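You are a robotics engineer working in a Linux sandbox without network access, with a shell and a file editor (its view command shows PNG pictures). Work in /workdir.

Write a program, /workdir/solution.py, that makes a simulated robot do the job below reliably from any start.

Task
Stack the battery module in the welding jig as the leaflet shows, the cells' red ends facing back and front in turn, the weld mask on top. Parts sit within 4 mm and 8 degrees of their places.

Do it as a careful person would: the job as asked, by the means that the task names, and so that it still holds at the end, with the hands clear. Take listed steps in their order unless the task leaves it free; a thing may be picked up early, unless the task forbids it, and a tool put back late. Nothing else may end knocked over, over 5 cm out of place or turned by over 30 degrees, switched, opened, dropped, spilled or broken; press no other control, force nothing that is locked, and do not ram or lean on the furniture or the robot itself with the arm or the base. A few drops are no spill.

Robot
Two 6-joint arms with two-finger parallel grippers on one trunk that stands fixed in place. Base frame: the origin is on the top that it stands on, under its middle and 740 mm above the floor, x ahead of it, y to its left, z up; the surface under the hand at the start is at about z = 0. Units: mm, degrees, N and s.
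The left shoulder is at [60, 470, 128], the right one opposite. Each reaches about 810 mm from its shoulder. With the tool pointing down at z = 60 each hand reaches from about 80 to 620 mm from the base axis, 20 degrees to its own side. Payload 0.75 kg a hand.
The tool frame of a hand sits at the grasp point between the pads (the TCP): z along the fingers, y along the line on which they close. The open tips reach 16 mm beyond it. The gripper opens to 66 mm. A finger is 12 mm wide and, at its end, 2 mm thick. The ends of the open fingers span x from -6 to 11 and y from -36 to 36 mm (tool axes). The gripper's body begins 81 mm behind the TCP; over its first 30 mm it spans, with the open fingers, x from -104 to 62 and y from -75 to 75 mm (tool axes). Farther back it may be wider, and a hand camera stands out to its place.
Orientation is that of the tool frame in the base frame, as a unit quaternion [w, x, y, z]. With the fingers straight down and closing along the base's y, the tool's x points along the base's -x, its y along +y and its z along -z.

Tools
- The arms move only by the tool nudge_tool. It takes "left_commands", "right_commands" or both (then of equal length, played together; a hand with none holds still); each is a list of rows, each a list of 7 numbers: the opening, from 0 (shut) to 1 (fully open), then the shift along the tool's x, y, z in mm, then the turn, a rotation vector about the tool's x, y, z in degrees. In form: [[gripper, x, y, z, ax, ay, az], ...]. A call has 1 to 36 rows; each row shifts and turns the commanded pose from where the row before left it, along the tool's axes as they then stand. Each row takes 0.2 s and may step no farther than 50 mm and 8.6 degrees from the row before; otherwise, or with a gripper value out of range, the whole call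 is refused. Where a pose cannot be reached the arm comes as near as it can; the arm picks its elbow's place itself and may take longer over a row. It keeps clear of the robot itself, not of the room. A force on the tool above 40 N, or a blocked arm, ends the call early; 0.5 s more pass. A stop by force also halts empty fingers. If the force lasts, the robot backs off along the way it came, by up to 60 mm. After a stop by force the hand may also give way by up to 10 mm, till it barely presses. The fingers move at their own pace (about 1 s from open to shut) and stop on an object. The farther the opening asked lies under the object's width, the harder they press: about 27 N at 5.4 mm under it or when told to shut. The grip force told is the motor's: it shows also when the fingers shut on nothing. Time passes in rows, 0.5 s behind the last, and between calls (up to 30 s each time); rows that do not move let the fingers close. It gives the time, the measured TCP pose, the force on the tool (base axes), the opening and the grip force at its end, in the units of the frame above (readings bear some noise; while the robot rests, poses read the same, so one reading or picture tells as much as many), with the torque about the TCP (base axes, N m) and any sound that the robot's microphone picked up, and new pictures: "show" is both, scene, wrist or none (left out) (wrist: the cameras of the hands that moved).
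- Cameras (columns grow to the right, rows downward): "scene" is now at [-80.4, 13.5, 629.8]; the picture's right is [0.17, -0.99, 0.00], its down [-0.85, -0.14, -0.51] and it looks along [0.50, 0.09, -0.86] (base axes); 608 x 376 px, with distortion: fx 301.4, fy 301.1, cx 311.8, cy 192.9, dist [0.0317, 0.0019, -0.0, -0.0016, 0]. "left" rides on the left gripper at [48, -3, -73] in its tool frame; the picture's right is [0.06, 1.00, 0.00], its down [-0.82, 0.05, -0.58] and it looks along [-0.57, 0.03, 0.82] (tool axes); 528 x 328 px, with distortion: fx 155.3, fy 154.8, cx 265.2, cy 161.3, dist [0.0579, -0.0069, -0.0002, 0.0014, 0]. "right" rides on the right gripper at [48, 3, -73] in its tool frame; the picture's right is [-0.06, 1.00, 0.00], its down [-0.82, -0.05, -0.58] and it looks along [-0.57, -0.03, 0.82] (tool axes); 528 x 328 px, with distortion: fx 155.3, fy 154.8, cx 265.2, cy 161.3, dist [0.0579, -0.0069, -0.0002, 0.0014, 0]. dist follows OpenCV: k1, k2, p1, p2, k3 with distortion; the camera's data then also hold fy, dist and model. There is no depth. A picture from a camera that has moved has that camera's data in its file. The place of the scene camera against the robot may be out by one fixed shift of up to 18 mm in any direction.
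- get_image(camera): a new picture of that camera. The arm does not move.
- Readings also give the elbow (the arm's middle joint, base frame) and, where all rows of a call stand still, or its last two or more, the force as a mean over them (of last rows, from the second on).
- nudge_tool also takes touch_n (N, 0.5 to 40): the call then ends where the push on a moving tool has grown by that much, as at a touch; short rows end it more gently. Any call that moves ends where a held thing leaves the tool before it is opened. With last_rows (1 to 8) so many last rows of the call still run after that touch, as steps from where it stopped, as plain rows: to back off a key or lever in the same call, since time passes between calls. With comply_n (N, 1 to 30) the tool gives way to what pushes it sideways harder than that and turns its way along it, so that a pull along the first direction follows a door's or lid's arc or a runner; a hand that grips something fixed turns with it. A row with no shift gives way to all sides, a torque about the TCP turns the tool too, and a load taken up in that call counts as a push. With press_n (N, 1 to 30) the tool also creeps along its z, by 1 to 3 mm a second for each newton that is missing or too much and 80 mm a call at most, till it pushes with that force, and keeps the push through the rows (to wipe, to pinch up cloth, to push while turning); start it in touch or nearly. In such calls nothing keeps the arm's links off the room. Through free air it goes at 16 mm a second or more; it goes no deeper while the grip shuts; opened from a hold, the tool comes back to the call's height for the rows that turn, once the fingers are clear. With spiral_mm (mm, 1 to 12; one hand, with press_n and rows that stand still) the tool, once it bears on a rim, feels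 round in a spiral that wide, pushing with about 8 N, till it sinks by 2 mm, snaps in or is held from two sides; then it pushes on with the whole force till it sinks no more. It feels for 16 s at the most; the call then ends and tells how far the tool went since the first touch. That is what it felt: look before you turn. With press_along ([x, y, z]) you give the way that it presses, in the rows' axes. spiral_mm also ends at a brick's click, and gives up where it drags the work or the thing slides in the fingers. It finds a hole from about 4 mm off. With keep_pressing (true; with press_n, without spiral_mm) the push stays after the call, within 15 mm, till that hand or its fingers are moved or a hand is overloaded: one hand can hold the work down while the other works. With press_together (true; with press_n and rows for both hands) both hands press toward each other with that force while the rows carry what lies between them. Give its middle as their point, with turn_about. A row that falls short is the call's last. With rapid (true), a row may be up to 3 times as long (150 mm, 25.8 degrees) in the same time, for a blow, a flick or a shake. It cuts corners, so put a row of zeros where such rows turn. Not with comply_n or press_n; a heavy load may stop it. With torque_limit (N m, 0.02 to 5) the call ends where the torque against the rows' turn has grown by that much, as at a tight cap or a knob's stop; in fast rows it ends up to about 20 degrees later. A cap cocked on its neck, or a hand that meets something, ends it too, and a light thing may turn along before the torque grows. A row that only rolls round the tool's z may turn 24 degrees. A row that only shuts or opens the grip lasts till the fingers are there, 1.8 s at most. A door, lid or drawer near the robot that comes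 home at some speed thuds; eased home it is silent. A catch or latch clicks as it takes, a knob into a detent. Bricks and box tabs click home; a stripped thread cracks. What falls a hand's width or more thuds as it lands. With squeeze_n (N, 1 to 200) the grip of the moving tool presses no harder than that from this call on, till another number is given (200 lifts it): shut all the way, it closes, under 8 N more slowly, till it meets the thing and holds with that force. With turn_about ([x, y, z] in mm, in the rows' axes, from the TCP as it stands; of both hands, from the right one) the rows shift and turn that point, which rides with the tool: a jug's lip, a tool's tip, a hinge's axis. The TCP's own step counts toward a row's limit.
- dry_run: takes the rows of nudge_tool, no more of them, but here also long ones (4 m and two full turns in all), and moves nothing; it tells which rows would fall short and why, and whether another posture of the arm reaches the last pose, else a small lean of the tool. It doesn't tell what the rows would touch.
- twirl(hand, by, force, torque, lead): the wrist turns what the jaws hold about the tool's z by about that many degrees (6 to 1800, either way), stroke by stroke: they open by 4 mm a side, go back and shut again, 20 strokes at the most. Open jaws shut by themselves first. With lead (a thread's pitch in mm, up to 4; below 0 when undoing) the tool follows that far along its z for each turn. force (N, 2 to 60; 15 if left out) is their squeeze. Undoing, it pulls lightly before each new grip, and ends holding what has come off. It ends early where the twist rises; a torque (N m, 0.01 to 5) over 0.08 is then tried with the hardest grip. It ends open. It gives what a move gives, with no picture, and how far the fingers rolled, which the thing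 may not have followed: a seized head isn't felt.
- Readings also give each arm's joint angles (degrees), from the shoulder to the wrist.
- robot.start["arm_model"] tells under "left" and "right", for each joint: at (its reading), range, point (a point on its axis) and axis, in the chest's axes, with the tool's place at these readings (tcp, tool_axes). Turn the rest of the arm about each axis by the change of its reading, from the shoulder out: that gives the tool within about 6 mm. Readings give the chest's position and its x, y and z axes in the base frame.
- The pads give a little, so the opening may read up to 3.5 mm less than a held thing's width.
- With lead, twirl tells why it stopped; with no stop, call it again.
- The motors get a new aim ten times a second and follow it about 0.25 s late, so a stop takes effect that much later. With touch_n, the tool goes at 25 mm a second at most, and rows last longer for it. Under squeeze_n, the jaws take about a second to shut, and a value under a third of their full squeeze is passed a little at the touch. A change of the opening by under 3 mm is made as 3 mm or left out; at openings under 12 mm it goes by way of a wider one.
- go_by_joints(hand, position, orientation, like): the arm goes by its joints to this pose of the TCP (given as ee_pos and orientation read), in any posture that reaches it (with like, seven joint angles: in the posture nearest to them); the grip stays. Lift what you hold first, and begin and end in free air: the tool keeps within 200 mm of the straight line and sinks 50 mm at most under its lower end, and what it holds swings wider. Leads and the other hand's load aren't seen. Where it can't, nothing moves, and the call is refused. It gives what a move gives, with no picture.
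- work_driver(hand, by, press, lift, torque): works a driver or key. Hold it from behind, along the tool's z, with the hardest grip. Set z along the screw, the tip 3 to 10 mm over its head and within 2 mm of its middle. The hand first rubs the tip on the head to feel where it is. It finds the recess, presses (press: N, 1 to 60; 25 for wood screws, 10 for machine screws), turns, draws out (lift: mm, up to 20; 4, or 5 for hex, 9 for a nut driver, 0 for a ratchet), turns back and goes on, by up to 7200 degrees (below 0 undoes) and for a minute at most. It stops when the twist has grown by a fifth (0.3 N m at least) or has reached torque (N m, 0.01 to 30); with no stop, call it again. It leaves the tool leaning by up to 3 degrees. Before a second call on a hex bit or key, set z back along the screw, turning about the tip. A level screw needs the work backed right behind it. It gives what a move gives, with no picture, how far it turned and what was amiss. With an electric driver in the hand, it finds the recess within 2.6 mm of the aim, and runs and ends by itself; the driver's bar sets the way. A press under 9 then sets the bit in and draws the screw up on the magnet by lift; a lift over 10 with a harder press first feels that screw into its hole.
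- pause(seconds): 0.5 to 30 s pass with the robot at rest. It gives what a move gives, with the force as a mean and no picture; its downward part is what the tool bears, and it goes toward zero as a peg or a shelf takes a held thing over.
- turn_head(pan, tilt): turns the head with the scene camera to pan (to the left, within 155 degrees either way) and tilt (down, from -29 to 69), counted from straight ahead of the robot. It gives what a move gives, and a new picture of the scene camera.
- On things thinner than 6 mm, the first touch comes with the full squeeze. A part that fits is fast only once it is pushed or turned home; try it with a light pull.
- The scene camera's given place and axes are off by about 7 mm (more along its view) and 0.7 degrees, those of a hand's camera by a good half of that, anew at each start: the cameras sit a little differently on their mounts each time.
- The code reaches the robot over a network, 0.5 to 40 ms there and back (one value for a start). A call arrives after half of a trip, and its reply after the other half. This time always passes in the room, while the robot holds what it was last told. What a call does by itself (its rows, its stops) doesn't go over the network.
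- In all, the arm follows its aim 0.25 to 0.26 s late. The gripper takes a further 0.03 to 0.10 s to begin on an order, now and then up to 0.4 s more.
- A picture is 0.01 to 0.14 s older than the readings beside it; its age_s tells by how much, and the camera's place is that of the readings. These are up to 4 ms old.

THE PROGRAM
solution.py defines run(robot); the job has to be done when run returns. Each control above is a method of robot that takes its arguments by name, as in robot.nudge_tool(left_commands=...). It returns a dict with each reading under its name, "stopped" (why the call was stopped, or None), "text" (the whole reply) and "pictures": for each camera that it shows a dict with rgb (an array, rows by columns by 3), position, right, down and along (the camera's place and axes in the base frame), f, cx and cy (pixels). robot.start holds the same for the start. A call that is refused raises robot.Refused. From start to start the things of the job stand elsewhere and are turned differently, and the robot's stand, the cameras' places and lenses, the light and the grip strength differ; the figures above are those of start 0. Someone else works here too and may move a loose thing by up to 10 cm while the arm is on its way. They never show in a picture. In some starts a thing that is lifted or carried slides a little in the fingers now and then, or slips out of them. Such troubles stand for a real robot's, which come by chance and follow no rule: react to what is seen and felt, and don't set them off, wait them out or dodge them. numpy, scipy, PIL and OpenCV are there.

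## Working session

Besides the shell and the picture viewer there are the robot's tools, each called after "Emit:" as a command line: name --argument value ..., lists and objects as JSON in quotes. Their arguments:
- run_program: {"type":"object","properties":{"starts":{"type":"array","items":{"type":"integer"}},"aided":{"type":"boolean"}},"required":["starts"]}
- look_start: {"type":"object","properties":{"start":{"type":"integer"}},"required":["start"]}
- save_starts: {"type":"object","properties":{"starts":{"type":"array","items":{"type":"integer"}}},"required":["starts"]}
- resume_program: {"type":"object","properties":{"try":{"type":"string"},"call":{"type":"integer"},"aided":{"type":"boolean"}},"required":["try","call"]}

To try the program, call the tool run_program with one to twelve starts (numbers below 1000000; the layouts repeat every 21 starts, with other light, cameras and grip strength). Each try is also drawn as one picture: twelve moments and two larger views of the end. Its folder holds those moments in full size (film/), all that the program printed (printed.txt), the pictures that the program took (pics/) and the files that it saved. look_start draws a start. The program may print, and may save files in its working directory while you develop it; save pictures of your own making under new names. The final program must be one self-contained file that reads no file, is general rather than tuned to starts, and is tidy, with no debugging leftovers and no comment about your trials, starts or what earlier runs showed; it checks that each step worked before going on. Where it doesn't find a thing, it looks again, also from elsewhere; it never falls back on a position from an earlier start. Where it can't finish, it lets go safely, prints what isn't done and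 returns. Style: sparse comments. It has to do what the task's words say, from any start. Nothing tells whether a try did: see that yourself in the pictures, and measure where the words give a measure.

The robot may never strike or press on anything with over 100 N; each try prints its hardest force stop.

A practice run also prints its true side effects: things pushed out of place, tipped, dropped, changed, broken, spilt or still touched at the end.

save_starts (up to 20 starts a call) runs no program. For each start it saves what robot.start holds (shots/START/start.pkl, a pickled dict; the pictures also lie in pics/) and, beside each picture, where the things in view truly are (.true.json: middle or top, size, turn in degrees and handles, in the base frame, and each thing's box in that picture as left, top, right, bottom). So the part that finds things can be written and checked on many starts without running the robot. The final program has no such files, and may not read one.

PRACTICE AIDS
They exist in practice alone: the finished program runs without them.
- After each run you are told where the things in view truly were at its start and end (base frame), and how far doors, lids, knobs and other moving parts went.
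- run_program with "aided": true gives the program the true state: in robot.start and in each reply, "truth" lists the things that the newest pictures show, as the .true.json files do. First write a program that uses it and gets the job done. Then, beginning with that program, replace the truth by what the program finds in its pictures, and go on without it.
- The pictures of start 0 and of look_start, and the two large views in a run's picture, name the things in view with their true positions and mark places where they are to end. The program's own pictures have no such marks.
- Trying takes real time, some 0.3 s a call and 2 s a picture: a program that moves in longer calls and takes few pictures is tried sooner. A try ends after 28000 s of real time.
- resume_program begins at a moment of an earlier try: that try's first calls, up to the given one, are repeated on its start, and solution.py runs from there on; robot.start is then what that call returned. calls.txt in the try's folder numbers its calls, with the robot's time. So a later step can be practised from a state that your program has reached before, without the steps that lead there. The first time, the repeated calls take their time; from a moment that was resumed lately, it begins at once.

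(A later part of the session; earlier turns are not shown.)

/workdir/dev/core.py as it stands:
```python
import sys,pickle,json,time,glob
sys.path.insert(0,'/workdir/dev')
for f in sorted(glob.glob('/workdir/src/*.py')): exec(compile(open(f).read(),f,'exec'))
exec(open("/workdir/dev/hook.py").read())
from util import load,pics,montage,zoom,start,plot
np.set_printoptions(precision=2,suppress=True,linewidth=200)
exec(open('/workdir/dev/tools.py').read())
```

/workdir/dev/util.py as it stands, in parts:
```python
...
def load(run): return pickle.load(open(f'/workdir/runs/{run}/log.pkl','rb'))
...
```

Emit:
run_program --starts '[2,3]' --aided true

```text
start 2: the program ran to its end; ended at 418 s after 343 calls; force stops 0; side effects: mod cell1 is still touched; picture: runs/008_start2/film.png
truly, at the start (base frame, mm): small battery cell middle [290.0, 306.0, 65.0], turned -87.0 degrees; small battery cell middle [293.0, 244.0, 65.0], turned -87.0 degrees; small battery cell middle [297.0, 182.0, 65.0], turned -87.0 degrees; small battery cell middle [394.0, 312.0, 65.0], turned -87.0 degrees; small battery cell middle [397.0, 250.0, 65.0], turned -87.0 degrees; small battery cell middle [401.0, 188.0, 65.0], turned -87.0 degrees; insulating plate middle [385.0, -238.0, 57.0], turned -93.0 degrees; insulating plate middle [384.0, -274.0, 57.0], turned -93.0 degrees; insulating plate middle [382.0, -310.0, 57.0], turned -93.0 degrees; insulating plate middle [380.0, -346.0, 57.0], turned -93.0 degrees; insulating plate middle [378.0, -382.0, 57.0], turned -93.0 degrees; link carrier middle [109.0, -287.0, 7.0], turned -37.0 degrees; cell link middle [65.0, 48.0, 8.0], turned 91.0 degrees; cell link middle [350.0, 19.0, 8.0], turned 35.0 degrees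; cell link middle [55.0, -138.0, 8.0], turned -151.0 degrees; cell link middle [328.0, -57.0, 8.0], turned 162.0 degrees
truly, at the end (base frame, mm): small battery cell middle [198.0, 50.0, 72.0], turned -90.0 degrees; small battery cell middle [198.0, -16.0, 172.0], turned -90.0 degrees; small battery cell middle [297.0, 182.0, 65.0], turned -87.0 degrees; small battery cell middle [394.0, 312.0, 65.0], turned -87.0 degrees; small battery cell middle [397.0, 250.0, 65.0], turned -87.0 degrees; small battery cell middle [400.0, 188.0, 65.0], turned -87.0 degrees; insulating plate middle [198.0, -94.0, 63.0], turned -90.0 degrees; insulating plate middle [199.0, -62.0, 63.0], turned -90.0 degrees; insulating plate middle [198.0, -30.0, 63.0], turned -90.0 degrees; insulating plate middle [198.0, 2.0, 63.0], turned -90.0 degrees; insulating plate middle [198.0, 34.0, 63.0], turned -90.0 degrees; link carrier middle [109.0, -287.0, 7.0], turned -37.0 degrees; cell link middle [65.0, 48.0, 8.0], turned 91.0 degrees; cell link middle [350.0, 19.0, 8.0], turned 35.0 degrees; cell link middle [55.0, -138.0, 8.0], turned -151.0 degrees; cell link middle [328.0, -57.0, 8.0], turned 162.0 degrees
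 in dev_run
    main(Recorder(robot))
    ~~~~^^^^^^^^^^^^^^^^^
  File "solution.py", line 1375, in run
    Job(robot).work()
    ~~~~~~~~~~~~~~~^^
  File "solution.py", line 1371, in work
    self.fill(kind, place)
    ~~~~~~~~~^^^^^^^^^^^^^
  File "solution.py", line 1355, in fill
    self.carry(option, place)
    ~~~~~~~~~~^^^^^^^^^^^^^^^
  File "solution.py", line 1324, in carry
    self.put(arm, thing, place, turn)
    ~~~~~~~~^^^^^^^^^^^^^^^^^^^^^^^^^
  File "solution.py", line 1308, in put
    raise Trouble(f'the {thing.kind} does not go in')
<run_path>.Trouble: the cell does not go in

calls 343 wall 324 cpu 16

start 3: the program ran to its end; ended at 832 s after 650 calls; force stops 0; side effects: none; picture: runs/008_start3/film.png
truly, at the start (base frame, mm): small battery cell middle [341.0, 406.0, 65.0], turned -93.0 degrees; small battery cell middle [338.0, 344.0, 65.0], turned -93.0 degrees; small battery cell middle [334.0, 282.0, 65.0], turned -93.0 degrees; small battery cell middle [445.0, 400.0, 65.0], turned -93.0 degrees; small battery cell middle [442.0, 338.0, 65.0], turned -93.0 degrees; small battery cell middle [438.0, 276.0, 65.0], turned -93.0 degrees; insulating plate middle [402.0, -177.0, 57.0], turned -88.0 degrees; insulating plate middle [403.0, -213.0, 57.0], turned -88.0 degrees; insulating plate middle [405.0, -249.0, 57.0], turned -88.0 degrees; insulating plate middle [406.0, -285.0, 57.0], turned -88.0 degrees; insulating plate middle [408.0, -321.0, 57.0], turned -88.0 degrees; link carrier middle [201.0, -285.0, 7.0], turned -91.0 degrees; cell link middle [488.0, -261.0, 8.0], turned -132.0 degrees; cell link middle [33.0, -178.0, 8.0], turned -73.0 degrees; cell link middle [316.0, -309.0, 8.0], turned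 180.0 degrees; cell link middle [377.0, -16.0, 8.0], turned -33.0 degrees
truly, at the end (base frame, mm): small battery cell middle [248.0, 100.0, 72.0], turned -90.0 degrees; small battery cell middle [248.0, 36.0, 72.0], turned -90.0 degrees; small battery cell middle [248.0, -28.0, 72.0], turned -90.0 degrees; small battery cell middle [248.0, 68.0, 72.0], turned 90.0 degrees; small battery cell middle [248.0, 4.0, 72.0], turned 90.0 degrees; small battery cell middle [247.0, -59.0, 72.0], turned 90.0 degrees; insulating plate middle [249.0, -44.0, 63.0], turned -90.0 degrees; insulating plate middle [249.0, -12.0, 63.0], turned -90.0 degrees; insulating plate middle [248.0, 20.0, 63.0], turned 90.0 degrees; insulating plate middle [248.0, 85.0, 63.0], turned -90.0 degrees; link carrier middle [248.0, 19.0, 127.0], turned -90.0 degrees; cell link middle [488.0, -261.0, 8.0], turned -132.0 degrees; cell link middle [33.0, -178.0, 8.0], turned -73.0 degrees; cell link middle [316.0, -309.0, 8.0], turned 180.0 degrees; cell link middle [377.0, -16.0, 8.0], turned -33.0 degrees; black end lug middle [13.0, 150.0, 8.0], turned -106.0 degrees
calls 650 wall 618 cpu 31
```

```bash
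cd /workdir; head -90 runs/008_start2/notes.txt | cut -c1-150; echo ...; grep -v "  fit" runs/008_start2/notes.txt | sed -n 16,200p | cut -c1-130
```

```text
0   fit 0 stand held 0.71 172 [ 5.2 -2.7 -8.2 -0.1  0.2 -0.2] chi 2.81
1   fit 1 stand held 0.79 193 [-3.5  0.4  3.6  0.  -0.1  0.3] chi 1.73
3   fit 2 jig  0.60 3 [ 3.  -3.7  0.8 -0.  -0.   0.2] chi 0.26
3 sweep tray 0.78 [351. 265.   0.   0.   0.   3.]
3   fit 3 tray  0.73 28 [-2.8  0.5  0.1  0.   0.1 -0.1] chi 0.20
3 sweep rack 0.77 [ 381. -305.    0.    0.    0.   -5.]
3   fit 4 rack  0.69 20 [ 6.1 -1.   3.7 -0.1 -0.1  1.9] chi 0.80
3 sweep carrier 0.98 [ 105. -278.    0.    0.    0.   52.]
3   fit 5 carrier  0.60 230 [ 0.9  3.   9.1 -0.   0.2  0.3] chi 1.30
3 sweep mask 1.00 [198. 307.   0.   0.   0.   0.]
3   fit 6 mask  0.62 111 [ 1.4 -3.3  2.7  0.2 -0.1  0.3] chi 0.68
5   fit 7 jig  0.57 345 [  8.1 -21.8   4.8  -1.4  -0.1   3.9] chi 1.53
7   fit 8 jig  0.57 373 [ 3.3  1.5 -4.5  1.1 -1.2  0.8] chi 2.36
9   fit 9 jig  0.57 391 [-2.9 -1.2  0.1 -0.4 -0.   0. ] chi 3.14
11   fit 10 jig  0.66 293 [-0.7 -3.   1.1 -0.5 -0.1  0.1] chi 2.71
11 offsets left [-1.  -0.5  0.2  1.6  2.6 -5.1] [192.5 -29.1   0.    0.   -0.    0.1]
14   fit 11 jig  0.54 345 [10.9  0.4 -2.1 -0.6 -3.4  3. ] chi 1.72
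16   fit 12 jig  0.53 377 [ 2.   1.3  0.8  0.1 -0.3  0.1] chi 1.92
18   fit 13 jig  0.55 342 [-1.4 -0.6 -1.  -0.1  0.1 -0.1] chi 1.80
20   fit 14 jig  0.62 312 [-0.6  1.9  1.   0.3  0.1  0. ] chi 1.70
20 offsets right [-0.5 -0.3  0.1  2.   1.2  2.5] [193.5 -28.8  -0.    0.   -0.    0.3]
20 no checkpoint PicklingError("Can't pickle <class '<run_path>.Job'>: import of module '<run_pat
20 carry plate right 3.32 [ 0.  64.6 10.   0.   0.   0. ]
22   fit 15 rack  0.66 118 [-4.8 -7.7  0.  -0.  -0.2  0.9] chi 2.18
22   fit 16 plate  0.64 52 [-0.1 -1.2 -0.3 -0.4  0.3 -0.4] chi 1.22
24   fit 17 rack  0.64 107 [ 0.3 -0.4 -0.2  0.  -0.3 -0. ] chi 1.45
24   fit 18 plate  0.71 86 [ 0.2 -0.8 -0.1 -0.5 -0.1  0.4] chi 1.43
27 grip miss [ 0.2 -0.5 -0.4 -0.   0.   0.2]
28 width 1.60
30   fit 19 plate held 0.70 66 [-0.2 -0.5 -0.1 -0.2  0.4 -0.1] chi 0.85
32   fit 20 jig  0.63 525 [-0.3 -1.3  0.5 -0.3  0.3  0. ] chi 1.67
32   fit 21 plate held 0.57 75 [ 0.3 -0.1 -0.1 -0.1 -0.  -0.1] chi 1.04
34   fit 22 jig  0.61 513 [-0.5  0.2 -0.2  0.   0.1  0. ] chi 1.60
34   fit 23 plate held 0.59 75 [ 0.1 -0.1 -0.1 -0.1  0.  -0. ] chi 0.73
44 settled False [ 1.  -3.  -2.5 -0.6  0.2 -0.2]
46 probe 58.60 63.12 [ 0.1 -6.9 -0.  -1.7  0.3 -0.1]
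48   fit 24 jig  0.62 505 [-0.1 -0.   0.2 -0.   0.1  0. ] chi 0.83
48   fit 25 plate held 0.59 76 [ 0.  -0.1 -0.1 -0.   0.  -0. ] chi 0.56
56 settled True [-0.3  0.3 -0.3  0.3 -0.3  0. ]
58 probe 58.60 61.68 [-0.7 -2.3  0.  -0.5 -0.  -0. ]
60   fit 26 jig  0.62 505 [ 0.2  0.3 -0.2  0.  -0.  -0. ] chi 1.34
60   fit 27 plate held 0.58 76 [ 0.  -0.1 -0.1 -0.1  0.1 -0. ] chi 0.73
70 settled False [0.7 1.6 1.8 0.3 0.2 0.1]
73 probe 58.60 51.57 [ 0.5  1.1  0.  -0.1  0.3  0.1]
77 seat 4.39 [-1.6 -0.4 -4.4 -1.   0.6  0.3]
81   fit 28 jig  0.61 471 [-0.1 -0.1  0.3  0.   0.  -0. ] chi 0.77
81   fit 29 plate  0.70 59 [ 0.1  0.1  0.1 -0.   0.1  0.1] chi 0.38
81 placed plate [ 0.1  0.   0.1 -0.   0.1  0.1]
81 no checkpoint PicklingError("Can't pickle <class '<run_path>.Job'>: import of module '<run_pat
81 carry plate right 3.40 [ 0.  32.3 10.   0.   0.   0. ]
83   fit 30 rack  0.60 117 [ 0.5 -0.3 -0.5  0.  -0.1  0. ] chi 0.92
83   fit 31 plate  0.72 60 [ 0.  -0.1  0.1  0.   0.1  0.4] chi 0.34
85   fit 32 rack  0.65 111 [ 0.  -0.2  0.   0.  -0.2  0. ] chi 0.88
85   fit 33 plate  0.71 65 [-0.  -0.3  0.  -0.2  0.  -0.2] chi 0.99
87 grip miss [-0.1 -0.3  0.2  0.  -0.  -0.3]
88 width 1.60
90   fit 34 plate held 0.70 63 [-0.3 -0.3  0.1 -0.2  0.5 -0.1] chi 0.73
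92   fit 35 jig  0.61 523 [-0.7 -0.1  0.4 -0.   0.2 -0. ] chi 0.91
92   fit 36 plate held 0.66 63 [ 0.2 -0.1 -0.1 -0.1 -0.  -0.2] chi 1.11
94   fit 37 jig  0.59 537 [-0.2 -0.1  0.2  0.   0.1 -0. ] chi 0.83
94   fit 38 plate held 0.66 63 [ 0.1 -0.1 -0.1 -0.1  0.  -0.1] chi 0.64
104 settled True [-0.1  0.5 -0.4 -0.2 -0.2 -0. ]
107 probe 58.60 48.18 [-0.8  1.   0.  -0.  -0.1  0.1]
111 seat 0.71 [-1.  -0.5 -0.7 -0.6  0.1  0.4]
115   fit 39 jig  0.57 459 [ 0.   0.2  0.5  0.1 -0.   0. ] chi 1.29
115   fit 40 plate  0.72 60 [ 0.2 -0.2  0.1 -0.2  0.2  0.1] chi 0.71
115 placed plate [ 0.2 -0.2  0.1 -0.2  0.2  0.1]
115 no checkpoint PicklingError("Can't pickle <class '<run_path>.Job'>: import of module '<run_pat
115 carry plate right 3.56 [ 0.  0. 10.  0.  0.  0.]
117   fit 41 rack  0.61 125 [ 0.4 -0.5 -0.3 -0.  -0.2  0. ] chi 1.01
117   fit 42 plate  0.73 60 [ 0.2 -0.2  0.1 -0.1  0.1  0.1] chi 0.34
119   fit 43 rack  0.61 120 [ 0.2 -0.1 -0.3  0.  -0.1 -0. ] chi 0.87
119   fit 44 plate  0.73 65 [ 0.  -0.6  0.  -0.4  0.1 -0. ] chi 1.26
121 grip miss [ 0.4 -0.5 -0.8  0.   0.2 -0.3]
122 width 1.60
124   fit 45 plate held 0.67 63 [-0.3 -0.2  0.3 -0.1  0.6 -0.1] chi 0.79
126   fit 46 jig  0.59 493 [-0.9  0.2  0.4  0.1  0.1 -0. ] chi 1.25
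126   fit 47 plate held 0.66 63 [ 0.2 -0.2 -0.1 -0.1 -0.  -0.1] chi 1.19
128   fit 48 jig  0.58 489 [-0.3 -0.1  0.3  0.   0.   0. ] chi 1.14
128   fit 49 plate held 0.65 63 [ 0.1 -0.1 -0.1 -0.1  0.  -0.1] chi 0.68
138 settled False [ 0.3  1.  -0.   0.   0.1  0.2]
141 probe 58.60 49.86 [ 0.2  0.4 -0.  -0.   0.2  0.3]
145 seat 0.19 [-0.8 -1.4 -0.2 -0.5  0.3  0.4]
149   fit 50 jig  0.54 459 [ 0.2  0.2  0.3  0.1 -0.   0. ] chi 1.08
149   fit 51 plate  0.72 64 [-0.1  0.2  0.  -0.  -0.1  0. ] chi 0.40
149 placed plate [-0.1  0.2  0.  -0.  -0.1  0. ]
149 no checkpoint PicklingError("Can't pickle <class '<run_path>.Job'>: import of module '<run_pat
149 carry plate right 3.75 [  0.  -32.3  10.    0.    0.    0. ]
151   fit 52 rack  0.62 134 [ 0.3 -0.2 -0.3  0.  -0.2  0. ] chi 0.91
151   fit 53 plate  0.70 60 [0.2 0.2 0.2 0.  0.1 0.4] chi 0.43
...
73 probe 58.60 51.57 [ 0.5  1.1  0.  -0.1  0.3  0.1]
77 seat 4.39 [-1.6 -0.4 -4.4 -1.   0.6  0.3]
81 placed plate [ 0.1  0.   0.1 -0.   0.1  0.1]
81 no checkpoint PicklingError("Can't pickle <class '<run_path>.Job'>: import of module '<run_pat
81 carry plate right 3.40 [ 0.  32.3 10.   0.   0.   0. ]
87 grip miss [-0.1 -0.3  0.2  0.  -0.  -0.3]
88 width 1.60
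104 settled True [-0.1  0.5 -0.4 -0.2 -0.2 -0. ]
107 probe 58.60 48.18 [-0.8  1.   0.  -0.  -0.1  0.1]
111 seat 0.71 [-1.  -0.5 -0.7 -0.6  0.1  0.4]
115 placed plate [ 0.2 -0.2  0.1 -0.2  0.2  0.1]
115 no checkpoint PicklingError("Can't pickle <class '<run_path>.Job'>: import of module '<run_pat
115 carry plate right 3.56 [ 0.  0. 10.  0.  0.  0.]
121 grip miss [ 0.4 -0.5 -0.8  0.   0.2 -0.3]
122 width 1.60
138 settled False [ 0.3  1.  -0.   0.   0.1  0.2]
141 probe 58.60 49.86 [ 0.2  0.4 -0.  -0.   0.2  0.3]
145 seat 0.19 [-0.8 -1.4 -0.2 -0.5  0.3  0.4]
149 placed plate [-0.1  0.2  0.  -0.  -0.1  0. ]
149 no checkpoint PicklingError("Can't pickle <class '<run_path>.Job'>: import of module '<run_pat
149 carry plate right 3.75 [  0.  -32.3  10.    0.    0.    0. ]
156 grip miss [ 0.   0.6  0.7  0.3 -0.2 -0.1]
157 width 1.60
173 settled False [ 0.7  0.4  0.2 -0.2 -0.2  0. ]
176 probe 58.60 49.17 [-0.1  1.   0.  -0.1 -0.1  0.3]
180 seat 0.55 [-0.9 -1.7 -0.6 -0.9  0.1  0.5]
184 placed plate [ 0.2 -0.   0.1 -0.1  0.2  0. ]
184 no checkpoint PicklingError("Can't pickle <class '<run_path>.Job'>: import of module '<run_pat
184 carry plate right 3.97 [  0.  -64.6  10.    0.    0.    0. ]
193 grip miss [ 0.2  0.1  0.3  0.1 -0.   0.2]
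194 width 1.60
205 settled True [ 0.1 -0.1  0.1 -0.2 -0.1  0.1]
208 probe 58.60 49.06 [ 0.3  1.3 -0.   0.1 -0.3  0.1]
212 seat 0.27 [ 0.1 -0.8 -0.3 -0.1 -0.2  0.1]
216 placed plate [-0.   0.1  0.  -0.1 -0.  -0. ]
216 no checkpoint PicklingError("Can't pickle <class '<run_path>.Job'>: import of module '<run_pat
216 carry cell left 2.79 [ 0.  80.8 10.   0.   0.   0. ]
227 grip miss [0.4 0.6 0.3 0.2 0.1 0.2]
228 width 55.60
241 settled True [-0.2 -0.3 -0.6  0.1  0.2  0. ]
244 probe 108 100.26 [-0.7  0.4 -0.   0.5  0.3 -0. ]
256 settled True [-0.2 -0.1 -0.1  0.5 -0.4  0.1]
259 probe 58.60 50.57 [-0.5  0.1 -0.   0.6 -0.4  0. ]
263 seat 7.82 [-0.3  3.2 -7.8  1.6 -0.2 -0. ]
267 placed cell [-0.1 -0.2  0.4  0.4 -0.1  0.1]
267 no checkpoint PicklingError("Can't pickle <class '<run_path>.Job'>: import of module '<run_pat
267 carry cell left 3.91 [ 0.  16.1 10.   0.   0.   0. ]
275 grip miss [ 0.1 -0.3  0.3 -0.2 -0.1  0.4]
276 width 55.60
278 held thing not seen
292 settled False [-1.  -1.1  1.3 -0.3  0.1 -0.1]
294 probe 102 103.41 [-0.9  0.7  0.   0.8  0.  -0.2]
306 settled False [ 0.2 -3.3  0.8 -0.4 -0.2 -0.1]
308 probe 102 103.61 [-0.7 -2.1  0.   0.4  0.  -0.2]
320 settled False [-0.5  0.8  1.5 -0.   0.6 -0.2]
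322 probe 102 103.43 [-0.6  2.5  0.   1.   0.8 -0.1]
334 settled False [ 1.1 -1.8  0.4 -0.4 -0.8 -0. ]
336 probe 102 103.47 [-0.   2.3 -0.   0.9 -0.5  0. ]
341 settled True [ 0.2 -0.   0.7 -0.3 -0.2  0.3]
343 probe 102 103.29 [-1.1  3.9  0.   1.1  0.3  0.3]
343 Traceback (most recent call last):
  File "solution.py", line 1421, in dev_run
    main(Recorder(robot))
    ~~~~^^^^^^^^^^^^^^^^^
  File "solution.py", line 1375, in run
    Job(robot).work()
    ~~~~~~~~~~~~~~~^^
  File "solution.py", line 1371, in work
    self.fill(kind, place)
    ~~~~~~~~~^^^^^^^^^^^^^
  File "solution.py", line 1355, in fill
    self.carry(option, place)
    ~~~~~~~~~~^^^^^^^^^^^^^^^
  File "solution.py", line 1324, in carry
    self.put(arm, thing, place, turn)
    ~~~~~~~~^^^^^^^^^^^^^^^^^^^^^^^^^
  File "solution.py", line 1308, in put
    raise Trouble(f'the {thing.kind} does not go in')
<run_path>.Trouble: the cell does not go in
```

View /workdir/runs/008_start3/film.png

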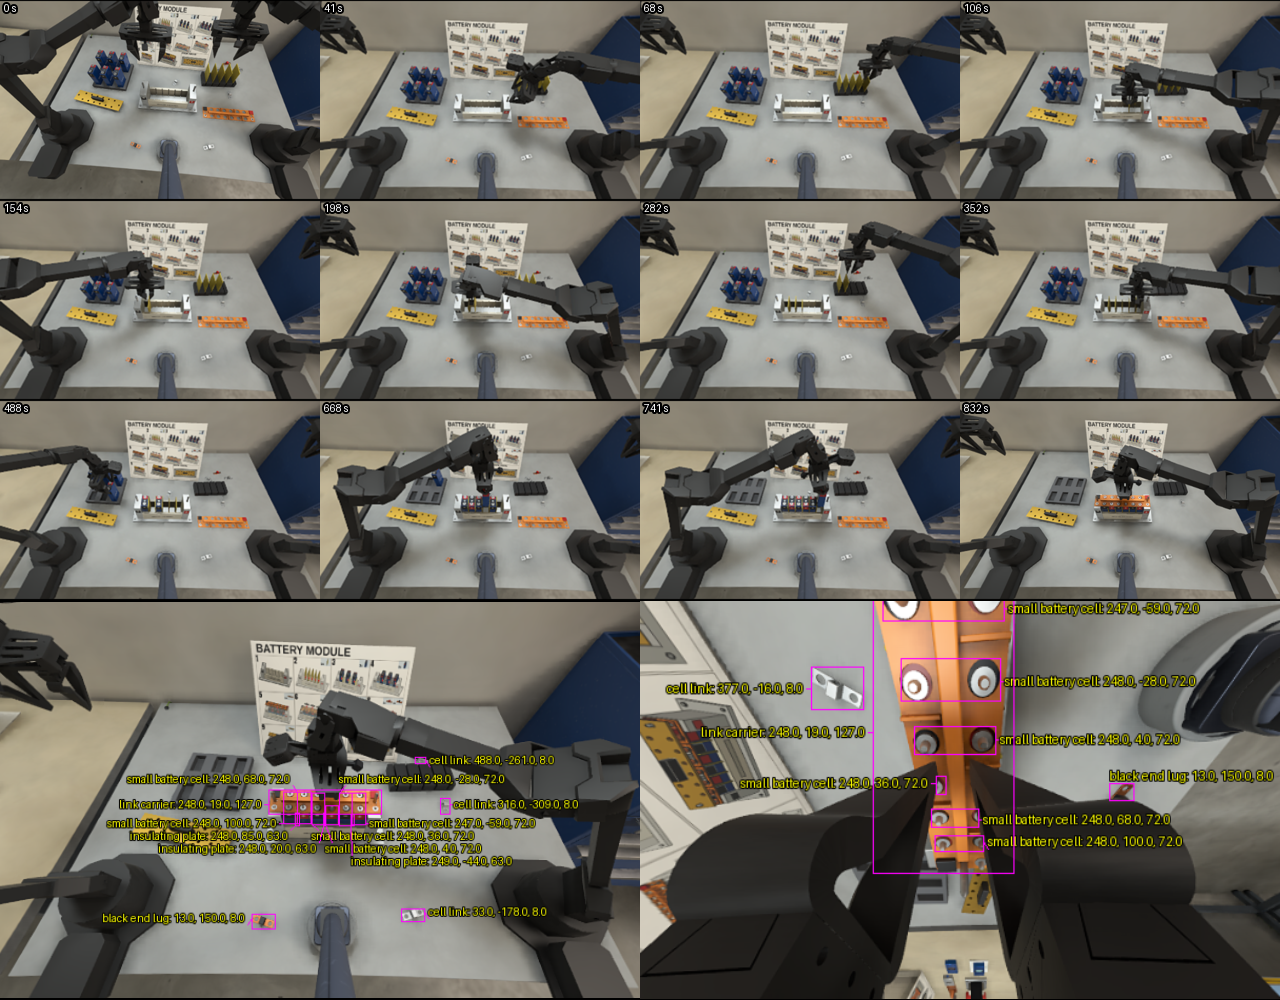

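```bash
cd /workdir/dev; cat > d.py <<'EOF'
from core import *
L=load(sys.argv[1]);a,b=int(sys.argv[2]),int(sys.argv[3])
A=L['arms'];np.set_printoptions(formatter={'float':lambda x:f'{x:5.2f}'})
for p,r in zip(A,A[1:]):
    if a<=r['call']<=b:
        c=L['calls'][r['call']-1];n=len(c[1].get(r['hand']+'_commands',[]))
        J=[1,2,4,0]
        print(r['call'],f'{n:2d}','want',(r['aim']-p['q'])[J],'dcmd',(r['command']-p['command'])[J],'dq',(r['q']-p['q'])[J],'cmd-q',(r['command']-r['q'])[J],'fr',r['friction'][1],r['friction'][2])
EOF
python d.py 008_start2 31 77; python d.py 008_start2 279 322
```

```text
31 24 want [39.16 -67.21 27.26 59.22] dcmd [40.27 -67.25 27.33 59.29] dq [40.02 -68.50 28.05 59.43] cmd-q [-0.55  0.65 -0.77 -0.00] fr [-0.23  0.54] [-0.19  0.46]
32  1 want [-0.87  1.29 -0.79 -0.21] dcmd [ 0.00  0.00  0.00  0.00] dq [ 0.14 -0.27  0.21  0.02] cmd-q [-0.69  0.92 -0.99 -0.03] fr [-1.03  0.48] [ 1.02  0.38]
33  4 want [-1.46  4.80 -3.59 -0.42] dcmd [-2.29  5.27 -3.36 -0.68] dq [-1.43  5.05 -3.89 -0.31] cmd-q [-1.54  1.14 -0.46 -0.40] fr [-1.03  0.48] [ 1.02  0.38]
34  1 want [-0.03 -0.25  0.30 -0.10] dcmd [ 0.00  0.00  0.00  0.00] dq [ 0.00  0.00  0.00  0.00] cmd-q [-1.54  1.14 -0.46 -0.40] fr [-1.05  0.50] [ 0.89  0.26]
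35  1 want [ 0.00  0.05  0.00  0.00] dcmd [ 0.00  0.06  0.00  0.00] dq [-0.07  0.06  0.01 -0.24] cmd-q [-1.48  1.13 -0.47 -0.15] fr [-1.05  0.50] [ 0.89  0.26]
36  1 want [ 0.00  0.00  0.00  0.00] dcmd [ 0.00  0.00  0.00  0.00] dq [-0.02 -0.02  0.11 -0.18] cmd-q [-1.45  1.15 -0.59  0.03] fr [-1.05  0.50] [ 0.89  0.25]
37  1 want [ 0.00  0.19 -0.27  0.27] dcmd [ 0.00  0.17 -0.29  0.23] dq [ 0.01 -0.02 -0.12 -0.05] cmd-q [-1.46  1.35 -0.76  0.31] fr [-1.05  0.50] [ 0.89  0.25]
38  1 want [ 0.11  0.00  0.00  0.15] dcmd [ 1.03  0.00  0.00  0.11] dq [-0.05  0.15 -0.24  0.25] cmd-q [-0.38  1.20 -0.52  0.17] fr [-1.05  0.50] [ 0.98  0.31]
39  1 want [ 0.00  0.17  0.00  0.00] dcmd [ 0.00  0.26  0.00  0.00] dq [-0.01  0.91 -0.61  0.15] cmd-q [-0.37  0.55  0.08  0.01] fr [-0.97  0.56] [ 0.98  0.31]
40  1 want [-0.43  0.04  0.00  0.04] dcmd [-1.59  0.24  0.00  0.22] dq [-0.10  0.09  0.20  0.14] cmd-q [-1.86  0.69 -0.11  0.09] fr [-0.97  0.56] [ 0.63  0.11]
41  1 want [-0.20 -0.30  0.00  0.00] dcmd [-0.14 -0.48  0.00  0.00] dq [-0.05 -0.18  0.21  0.01] cmd-q [-1.95  0.39 -0.32  0.08] fr [-1.12  0.68] [ 0.61  0.10]
42  1 want [ 0.00 -0.39  0.00  0.00] dcmd [ 0.00 -0.38  0.00  0.00] dq [-0.13 -0.07 -0.00  0.05] cmd-q [-1.82  0.09 -0.32  0.03] fr [-1.19  0.72] [ 0.55  0.15]
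43  1 want [-0.04  0.00 -0.25  0.00] dcmd [-0.13  0.00 -0.65  0.00] dq [-0.05 -0.67 -0.11  0.06] cmd-q [-1.90  0.75 -0.85 -0.03] fr [-1.19  0.72] [ 0.41  0.24]
44  1 want [ 0.37  0.00  0.39 -0.13] dcmd [ 1.81  0.00  0.63 -0.51] dq [ 0.18 -0.13  0.03 -0.09] cmd-q [-0.27  0.88 -0.26 -0.45] fr [-1.18  0.72] [ 0.41  0.24]
45  1 want [-0.13  1.00 -0.87  0.00] dcmd [-1.75  0.77 -1.40  0.00] dq [-0.15  0.44 -0.93 -0.08] cmd-q [-1.87  1.21 -0.74 -0.37] fr [-1.09  0.80] [ 0.41  0.24]
46  1 want [-0.10  1.53 -0.79  0.08] dcmd [-0.11  0.97 -0.85  0.00] dq [-0.34  0.63 -0.72 -0.02] cmd-q [-1.64  1.55 -0.87 -0.35] fr [-1.09  0.80] [ 0.41  0.24]
47  4 want [ 0.71 -1.35  2.36 -0.10] dcmd [ 2.06 -2.73  2.94 -0.19] dq [ 0.87 -1.61  2.64 -0.17] cmd-q [-0.46  0.42 -0.57 -0.38] fr [-1.09  0.80] [ 0.41  0.24]
48  1 want [-0.17  0.25 -0.28  0.07] dcmd [ 0.00  0.00  0.00  0.00] dq [ 0.04 -0.09  0.05 -0.01] cmd-q [-0.50  0.51 -0.62 -0.37] fr [-1.17  0.75] [ 0.54  0.18]
49  1 want [ 0.17  0.00 -0.25  0.00] dcmd [ 0.25  0.00 -0.50  0.00] dq [ 0.06  0.12 -0.48  0.02] cmd-q [-0.31  0.39 -0.64 -0.39] fr [-1.17  0.75] [ 0.54  0.18]
50  1 want [ 0.05  0.00  0.13  0.00] dcmd [ 0.02  0.00  0.29  0.00] dq [ 0.04 -0.03  0.01 -0.05] cmd-q [-0.33  0.42 -0.36 -0.35] fr [-1.12  0.78] [ 0.54  0.18]
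51  1 want [ 0.00  0.00  0.15  0.00] dcmd [ 0.00  0.00  0.13  0.00] dq [-0.00  0.00 -0.04 -0.03] cmd-q [-0.32  0.42 -0.19 -0.31] fr [-1.11  0.78] [ 0.54  0.18]
52  1 want [ 0.03  0.00  0.18  0.00] dcmd [ 0.02  0.00  0.13  0.00] dq [ 0.15 -0.16  0.46  0.00] cmd-q [-0.45  0.58 -0.51 -0.31] fr [-1.11  0.78] [ 0.54  0.18]
53  1 want [ 0.06 -0.19  0.00  0.00] dcmd [ 0.10 -0.41  0.00  0.00] dq [ 0.27 -0.55  0.34 -0.02] cmd-q [-0.63  0.72 -0.85 -0.29] fr [-1.17  0.75] [ 0.54  0.18]
54  1 want [ 0.00  0.00 -0.07  0.00] dcmd [ 0.00  0.00  0.11  0.00] dq [ 0.09 -0.11 -0.01  0.03] cmd-q [-0.71  0.83 -0.73 -0.32] fr [-1.27  0.70] [ 0.71  0.09]
55  1 want [ 0.00  0.00  0.00  0.00] dcmd [ 0.00  0.00  0.00  0.00] dq [-0.02  0.01  0.09 -0.01] cmd-q [-0.69  0.82 -0.82 -0.32] fr [-1.27  0.70] [ 0.71  0.09]
56  1 want [ 0.00  0.00 -0.08  0.00] dcmd [ 0.00  0.00  0.02  0.00] dq [-0.01 -0.04  0.01  0.01] cmd-q [-0.69  0.86 -0.81 -0.33] fr [-1.27  0.70] [ 0.71  0.09]
57  1 want [-0.15  1.03 -0.88  0.00] dcmd [-1.43  0.97 -0.86  0.00] dq [-0.50  0.93 -1.08  0.03] cmd-q [-1.62  0.90 -0.59 -0.36] fr [-1.27  0.70] [ 0.71  0.09]
58  1 want [ 0.23  1.09 -0.66 -0.03] dcmd [-0.13  0.99 -0.86  0.00] dq [-0.20  0.36 -0.42 -0.01] cmd-q [-1.54  1.53 -1.03 -0.35] fr [-1.27  0.70] [ 0.71  0.09]
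59  1 want [-0.08 -0.23  0.83  0.09] dcmd [-0.51 -1.13  1.39  0.56] dq [ 0.00 -0.39  1.07  0.01] cmd-q [-2.05  0.79 -0.71  0.19] fr [-1.27  0.70] [ 0.71  0.09]
60  1 want [-0.08  0.16 -0.24  0.07] dcmd [ 0.00  0.00  0.00  0.00] dq [-0.02 -0.05  0.03  0.04] cmd-q [-2.03  0.84 -0.73  0.15] fr [-1.31  0.73] [ 0.79  0.05]
61  1 want [ 0.00  0.48 -0.41  0.00] dcmd [ 0.00  0.48 -0.50  0.00] dq [-0.18  0.10 -0.68 -0.02] cmd-q [-1.85  1.22 -0.55  0.17] fr [-1.31  0.73] [ 0.79  0.05]
62  1 want [ 0.00  0.73  0.00  0.00] dcmd [ 0.00  0.70  0.00  0.00] dq [-0.06  0.49  0.24  0.09] cmd-q [-1.79  1.43 -0.80  0.07] fr [-1.31  0.73] [ 0.98  0.21]
63  1 want [ 0.00  0.31 -0.30  0.00] dcmd [ 0.00  0.26 -0.14  0.00] dq [-0.04  0.35 -0.41  0.03] cmd-q [-1.75  1.34 -0.54  0.05] fr [-1.31  0.73] [ 1.09  0.28]
64  1 want [-0.04  0.11  0.00  0.00] dcmd [-0.34  0.11  0.00  0.00] dq [-0.10  0.11  0.07  0.12] cmd-q [-1.99  1.34 -0.61 -0.07] fr [-1.31  0.73] [ 1.07  0.27]
65  1 want [ 0.00  0.00 -0.07  0.00] dcmd [ 0.00  0.00 -0.05  0.00] dq [-0.21  0.36 -0.23 -0.03] cmd-q [-1.78  0.98 -0.43 -0.05] fr [-1.29  0.72] [ 1.07  0.27]
66  1 want [ 0.00  0.00 -0.12  0.00] dcmd [ 0.00  0.00 -0.21  0.00] dq [ 0.06 -0.15  0.15 -0.00] cmd-q [-1.84  1.12 -0.79 -0.05] fr [-1.29  0.72] [ 1.07  0.27]
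67  1 want [ 0.00  0.15 -0.29  0.00] dcmd [ 0.00  0.37 -0.21  0.00] dq [-0.30  0.55 -0.75 -0.00] cmd-q [-1.54  0.94 -0.25 -0.04] fr [-1.29  0.72] [ 1.07  0.27]
68  1 want [ 0.00  0.18  0.00  0.00] dcmd [ 0.00  0.28  0.00  0.00] dq [ 0.07 -0.14  0.49  0.01] cmd-q [-1.61  1.36 -0.74 -0.05] fr [-1.29  0.72] [ 0.88  0.16]
69  1 want [ 0.09  0.00 -0.23  0.00] dcmd [ 1.13  0.00  0.08  0.00] dq [ 0.02  0.60 -0.64 -0.00] cmd-q [-0.50  0.75 -0.02 -0.05] fr [-1.29  0.72] [ 1.03  0.25]
70  1 want [ 0.00 -0.50  0.32  0.00] dcmd [ 0.00 -0.47  0.15  0.00] dq [ 0.06 -0.27  0.43  0.01] cmd-q [-0.56  0.55 -0.30 -0.05] fr [-1.25  0.75] [ 1.03  0.25]
71  1 want [-0.11  0.95 -0.85  0.00] dcmd [-1.54  1.66 -0.83  0.00] dq [-0.18  0.82 -0.76 -0.01] cmd-q [-1.92  1.40 -0.38 -0.05] fr [-1.25  0.75] [ 0.92  0.35]
72  1 want [-0.01  1.06 -0.92  0.01] dcmd [-0.09  0.92 -0.83  0.00] dq [-0.26  1.08 -0.97  0.00] cmd-q [-1.75  1.24 -0.24 -0.05] fr [-1.25  0.75] [ 0.92  0.35]
73  1 want [ 0.18  0.87 -0.77  0.00] dcmd [-0.07  0.89 -0.82  0.00] dq [-0.18  0.77 -0.70 -0.01] cmd-q [-1.64  1.36 -0.36 -0.04] fr [-1.25  0.75] [ 0.92  0.35]
74  6 want [-0.13  3.12 -2.97  0.00] dcmd [-0.49  3.02 -2.90  0.00] dq [-0.48  3.20 -3.01  0.02] cmd-q [-1.65  1.18 -0.26 -0.06] fr [-1.25  0.75] [ 0.92  0.35]
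75  6 want [ 0.39  2.67 -2.79 -0.02] dcmd [ 1.54  2.76 -2.82  0.00] dq [-0.05  3.22 -3.40  0.01] cmd-q [-0.06  0.71  0.32 -0.06] fr [-1.25  0.75] [ 0.92  0.35]
76  6 want [ 0.67  1.90 -2.08 -0.02] dcmd [ 0.23  2.45 -2.69  0.00] dq [ 0.38  1.67 -2.11  0.01] cmd-q [-0.22  1.49 -0.26 -0.07] fr [-1.25  0.75] [ 0.92  0.35]
77  6 want [ 0.62  2.07 -2.14 -0.03] dcmd [ 0.32  1.84 -2.17  0.00] dq [-0.17  1.48 -1.70 -0.12] cmd-q [ 0.28  1.85 -0.73  0.05] fr [-1.25  0.75] [ 0.92  0.35]
279 19 want [40.83 -77.06 35.93 29.28] dcmd [41.75 -77.06 35.95 29.39] dq [41.08 -77.69 36.71 29.68] cmd-q [ 0.37 -0.11 -0.74 -0.09] fr [ 0.15  0.48] [-0.30  0.44]
280  1 want [-0.26  0.62 -0.77 -0.40] dcmd [ 0.00  0.00  0.00  0.00] dq [-0.04  0.07 -0.11 -0.00] cmd-q [ 0.41 -0.19 -0.62 -0.09] fr [-0.08  0.46] [ 0.29  0.40]
281  5 want [-1.90  6.09 -4.49 -0.38] dcmd [-2.86  6.97 -4.60 -0.80] dq [-2.60  5.03 -4.67 -0.12] cmd-q [ 0.16  1.75 -0.56 -0.77] fr [-0.08  0.46] [ 0.29  0.40]
282  1 want [ 0.70  1.06  0.18 -0.27] dcmd [ 0.00  0.00  0.00  0.00] dq [-0.08  0.15 -0.11 -0.01] cmd-q [ 0.24  1.60 -0.44 -0.76] fr [ 0.27  0.13] [ 0.83  0.91]
283  1 want [ 0.72  1.38  0.00  0.00] dcmd [ 0.89  1.52  0.00  0.00] dq [-0.18  1.16 -0.53 -0.10] cmd-q [ 1.31  1.97  0.09 -0.66] fr [ 0.27  0.13] [ 0.83  0.91]
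284  1 want [ 0.53  0.93  0.00 -0.04] dcmd [ 0.42  0.88  0.00 -0.15] dq [-0.04  0.72 -0.10 -0.07] cmd-q [ 1.76  2.13  0.19 -0.74] fr [ 0.71  0.49] [ 0.94  0.97]
285  1 want [ 0.51  0.33  0.00  0.00] dcmd [ 0.36  0.28  0.00  0.00] dq [-0.10  1.05 -0.35 -0.05] cmd-q [ 2.23  1.35  0.53 -0.69] fr [ 0.97  0.65] [ 1.04  1.03]
286  1 want [ 0.22  0.00 -0.18  0.00] dcmd [ 0.06  0.00 -1.29  0.00] dq [ 0.49 -0.34 -0.30  0.05] cmd-q [ 1.80  1.69 -0.47 -0.74] fr [ 1.26  0.81] [ 0.70  0.84]
287  1 want [-0.09  0.00  0.36  0.00] dcmd [-1.49  0.00  0.37  0.00] dq [-0.26  0.56 -0.43  0.01] cmd-q [ 0.57  1.13  0.33 -0.75] fr [ 1.13  0.74] [ 0.70  0.84]
288  1 want [-0.13  0.00  0.38 -0.03] dcmd [-0.14  0.00  0.38 -0.03] dq [-0.09  0.17 -0.00 -0.05] cmd-q [ 0.51  0.96  0.71 -0.73] fr [ 1.22  0.66] [ 0.70  0.84]
289  1 want [-0.14  0.00  0.26  0.00] dcmd [-0.13  0.00  0.17  0.00] dq [ 0.04 -0.09  0.15 -0.03] cmd-q [ 0.35  1.04  0.73 -0.70] fr [ 1.20  0.68] [ 0.70  0.84]
290  1 want [-0.12  0.00  0.18  0.00] dcmd [-0.08  0.00  0.15  0.00] dq [-0.17  0.29  0.29 -0.00] cmd-q [ 0.45  0.75  0.60 -0.69] fr [ 1.12  0.72] [ 0.70  0.84]
291  1 want [ 0.13 -0.44  0.00  0.00] dcmd [ 1.54 -1.34  0.00  0.00] dq [ 0.19 -0.29  0.20 -0.08] cmd-q [ 1.80 -0.30  0.39 -0.61] fr [ 1.14  0.71] [ 0.70  0.84]
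292  1 want [ 0.10 -0.43  0.00  0.00] dcmd [ 0.10 -0.42  0.00  0.00] dq [ 0.75 -1.35  0.81  0.02] cmd-q [ 1.15  0.63 -0.42 -0.63] fr [ 1.12  0.69] [ 0.62  0.91]
293  1 want [-0.36  1.41 -1.05  0.00] dcmd [-1.19  2.46 -1.06  0.00] dq [-0.83  1.47 -1.30 -0.01] cmd-q [ 0.80  1.62 -0.18 -0.63] fr [ 0.82  0.50] [ 1.04  0.64]
294  1 want [ 0.16  1.27 -0.77  0.01] dcmd [-0.32  1.34 -1.02  0.00] dq [-0.46  0.80 -0.69 -0.11] cmd-q [ 0.94  2.15 -0.51 -0.52] fr [ 0.82  0.50] [ 1.04  0.64]
295  1 want [ 1.48 -3.27  2.57  0.18] dcmd [ 1.86 -5.02  3.71  0.79] dq [ 1.91 -3.26  2.46  0.25] cmd-q [ 0.89  0.39  0.74  0.02] fr [ 0.82  0.50] [ 1.04  0.64]
296  1 want [-0.43 -0.01  0.11 -0.07] dcmd [ 0.00  0.00  0.00  0.00] dq [ 0.14 -0.25  0.32  0.05] cmd-q [ 0.75  0.64  0.42 -0.03] fr [ 0.59  0.40] [ 1.03  0.64]
297  1 want [-0.26  0.00  0.09  0.00] dcmd [-0.82  0.00  0.39  0.00] dq [-0.11  0.17  0.36  0.13] cmd-q [ 0.04  0.46  0.44 -0.15] fr [ 0.59  0.40] [ 1.03  0.64]
298  1 want [-0.24  0.00 -0.39  0.00] dcmd [-0.23  0.00 -1.29  0.00] dq [-0.11  0.15 -0.56 -0.01] cmd-q [-0.08  0.31 -0.29 -0.14] fr [ 0.51  0.46] [ 1.03  0.64]
299  1 want [-0.27  0.09  0.00  0.00] dcmd [-0.24  1.46  0.00  0.00] dq [-0.38  0.72 -0.30  0.03] cmd-q [ 0.06  1.05  0.01 -0.17] fr [ 0.45  0.50] [ 1.03  0.64]
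300  1 want [-0.23  0.00 -0.15  0.00] dcmd [-0.26  0.00 -0.46  0.00] dq [-0.12  0.17 -0.07  0.03] cmd-q [-0.08  0.87 -0.38 -0.20] fr [ 0.50  0.47] [ 0.72  0.39]
301  1 want [-0.21  0.00 -0.21  0.00] dcmd [-0.18  0.00 -0.19  0.00] dq [-0.10  0.16 -0.15  0.09] cmd-q [-0.16  0.72 -0.41 -0.29] fr [ 0.45  0.50] [ 0.72  0.39]
302  1 want [-0.20  0.00 -0.17  0.00] dcmd [-0.17  0.00 -0.15  0.00] dq [-0.25  0.41 -0.48  0.03] cmd-q [-0.08  0.31 -0.08 -0.32] fr [ 0.39  0.53] [ 0.72  0.39]
303  1 want [-0.18  0.03  0.00  0.00] dcmd [-0.20  0.83  0.00  0.00] dq [-0.38  0.67 -0.41  0.10] cmd-q [ 0.10  0.47  0.33 -0.42] fr [ 0.42  0.51] [ 0.72  0.39]
304  1 want [-0.11 -0.09  0.00 -0.52] dcmd [-0.17 -0.33  0.00 -0.84] dq [-0.04  0.07 -0.05 -0.46] cmd-q [-0.03  0.07  0.37 -0.79] fr [ 0.51  0.46] [ 0.43  0.20]
305  1 want [-0.11 -0.09  0.00  0.00] dcmd [-0.09 -0.07  0.00  0.00] dq [ 0.02 -0.06  0.05 -0.09] cmd-q [-0.14  0.06  0.32 -0.71] fr [ 0.48  0.48] [ 0.35  0.26]
306  1 want [-0.09 -0.10  0.00  0.00] dcmd [-0.06 -0.10  0.00  0.00] dq [ 0.01 -0.16  0.64 -0.11] cmd-q [-0.21  0.12 -0.33 -0.60] fr [ 0.41  0.52] [ 0.34  0.27]
307  1 want [-0.34  1.37 -1.03  0.00] dcmd [-0.31  1.87 -0.87  0.00] dq [-0.64  1.18 -1.05 -0.03] cmd-q [ 0.12  0.81 -0.15 -0.57] fr [ 0.36  0.54] [ 0.36  0.26]
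308  1 want [ 0.00  1.49 -0.99  0.03] dcmd [-0.30  1.30 -1.00  0.00] dq [-0.48  0.84 -0.72 -0.04] cmd-q [ 0.31  1.26 -0.43 -0.54] fr [ 0.36  0.54] [ 0.36  0.26]
309  1 want [ 2.01 -4.16  2.57  0.22] dcmd [ 2.62 -5.32  3.56  0.77] dq [ 2.63 -4.52  3.23  0.32] cmd-q [ 0.29  0.47 -0.10 -0.08] fr [ 0.36  0.54] [ 0.36  0.26]
310  1 want [-0.62  0.36 -0.67 -0.10] dcmd [ 0.00  0.00  0.00  0.00] dq [-0.07  0.13 -0.10  0.02] cmd-q [ 0.36  0.34 -0.00 -0.10] fr [ 0.04  0.27] [ 0.57  0.18]
311  1 want [-0.20  0.00 -0.57  0.00] dcmd [-0.79  0.00 -0.83  0.00] dq [-0.12  0.22 -0.44 -0.01] cmd-q [-0.31  0.12 -0.39 -0.09] fr [ 0.04  0.27] [ 0.57  0.18]
312  1 want [-0.20  0.00 -0.29  0.00] dcmd [-0.19  0.00 -0.27  0.00] dq [ 0.24 -0.45  0.04  0.01] cmd-q [-0.73  0.57 -0.70 -0.10] fr [ 0.01  0.30] [ 0.57  0.18]
313  1 want [-0.19  0.00  0.00  0.00] dcmd [-0.08  0.00  0.00  0.00] dq [-0.11  0.27 -0.57  0.12] cmd-q [-0.70  0.30 -0.13 -0.22] fr [-0.20  0.43] [ 0.57  0.18]
314  1 want [-0.51  0.52  0.00  0.00] dcmd [-0.49  0.97  0.00  0.00] dq [-0.03  0.07  0.14  0.01] cmd-q [-1.16  1.20 -0.27 -0.22] fr [-0.23  0.45] [ 0.57  0.18]
315  1 want [-0.38  0.26  0.00  0.00] dcmd [-0.25  0.22  0.00  0.00] dq [-0.39  0.67 -0.43  0.07] cmd-q [-1.03  0.76  0.16 -0.29] fr [-0.46  0.58] [ 0.80  0.37]
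316  1 want [-0.31  0.19  0.00  0.00] dcmd [-0.32  0.29  0.00  0.00] dq [-0.26  0.39  0.04  0.02] cmd-q [-1.08  0.66  0.12 -0.31] fr [-0.46  0.57] [ 0.61  0.25]
317  1 want [ 0.00 -0.26  0.00  0.00] dcmd [ 0.00 -0.60  0.00  0.00] dq [-0.00 -0.04  0.25 -0.01] cmd-q [-1.07  0.10 -0.13 -0.30] fr [-0.48  0.59] [ 0.52  0.20]
318  1 want [ 0.00 -0.26 -0.22  0.00] dcmd [ 0.00 -0.24 -0.70  0.00] dq [-0.03 -0.53 -0.01  0.06] cmd-q [-1.04  0.39 -0.82 -0.35] fr [-0.48  0.59] [ 0.41  0.29]
319  1 want [ 0.18  0.00  0.00  0.00] dcmd [ 1.33  0.00  0.00  0.00] dq [ 0.22  0.24 -0.79 -0.08] cmd-q [ 0.07  0.15 -0.04 -0.27] fr [-0.48  0.59] [ 0.53  0.21]
320  1 want [-0.17  0.00  0.60  0.00] dcmd [-1.30  0.00  0.47  0.00] dq [-0.01  0.01  0.41  0.05] cmd-q [-1.22  0.14  0.02 -0.32] fr [-0.50  0.57] [ 0.53  0.21]
321  1 want [-0.37  1.43 -1.06  0.00] dcmd [-0.34  2.03 -1.83  0.00] dq [-0.76  1.33 -1.24 -0.01] cmd-q [-0.80  0.84 -0.58 -0.31] fr [-0.57  0.62] [ 0.53  0.21]
322  1 want [ 0.07  1.45 -0.85  0.01] dcmd [-0.33  1.35 -1.03  0.00] dq [-0.60  1.05 -0.82  0.02] cmd-q [-0.52  1.14 -0.79 -0.33] fr [-0.57  0.62] [ 0.53  0.21]
```

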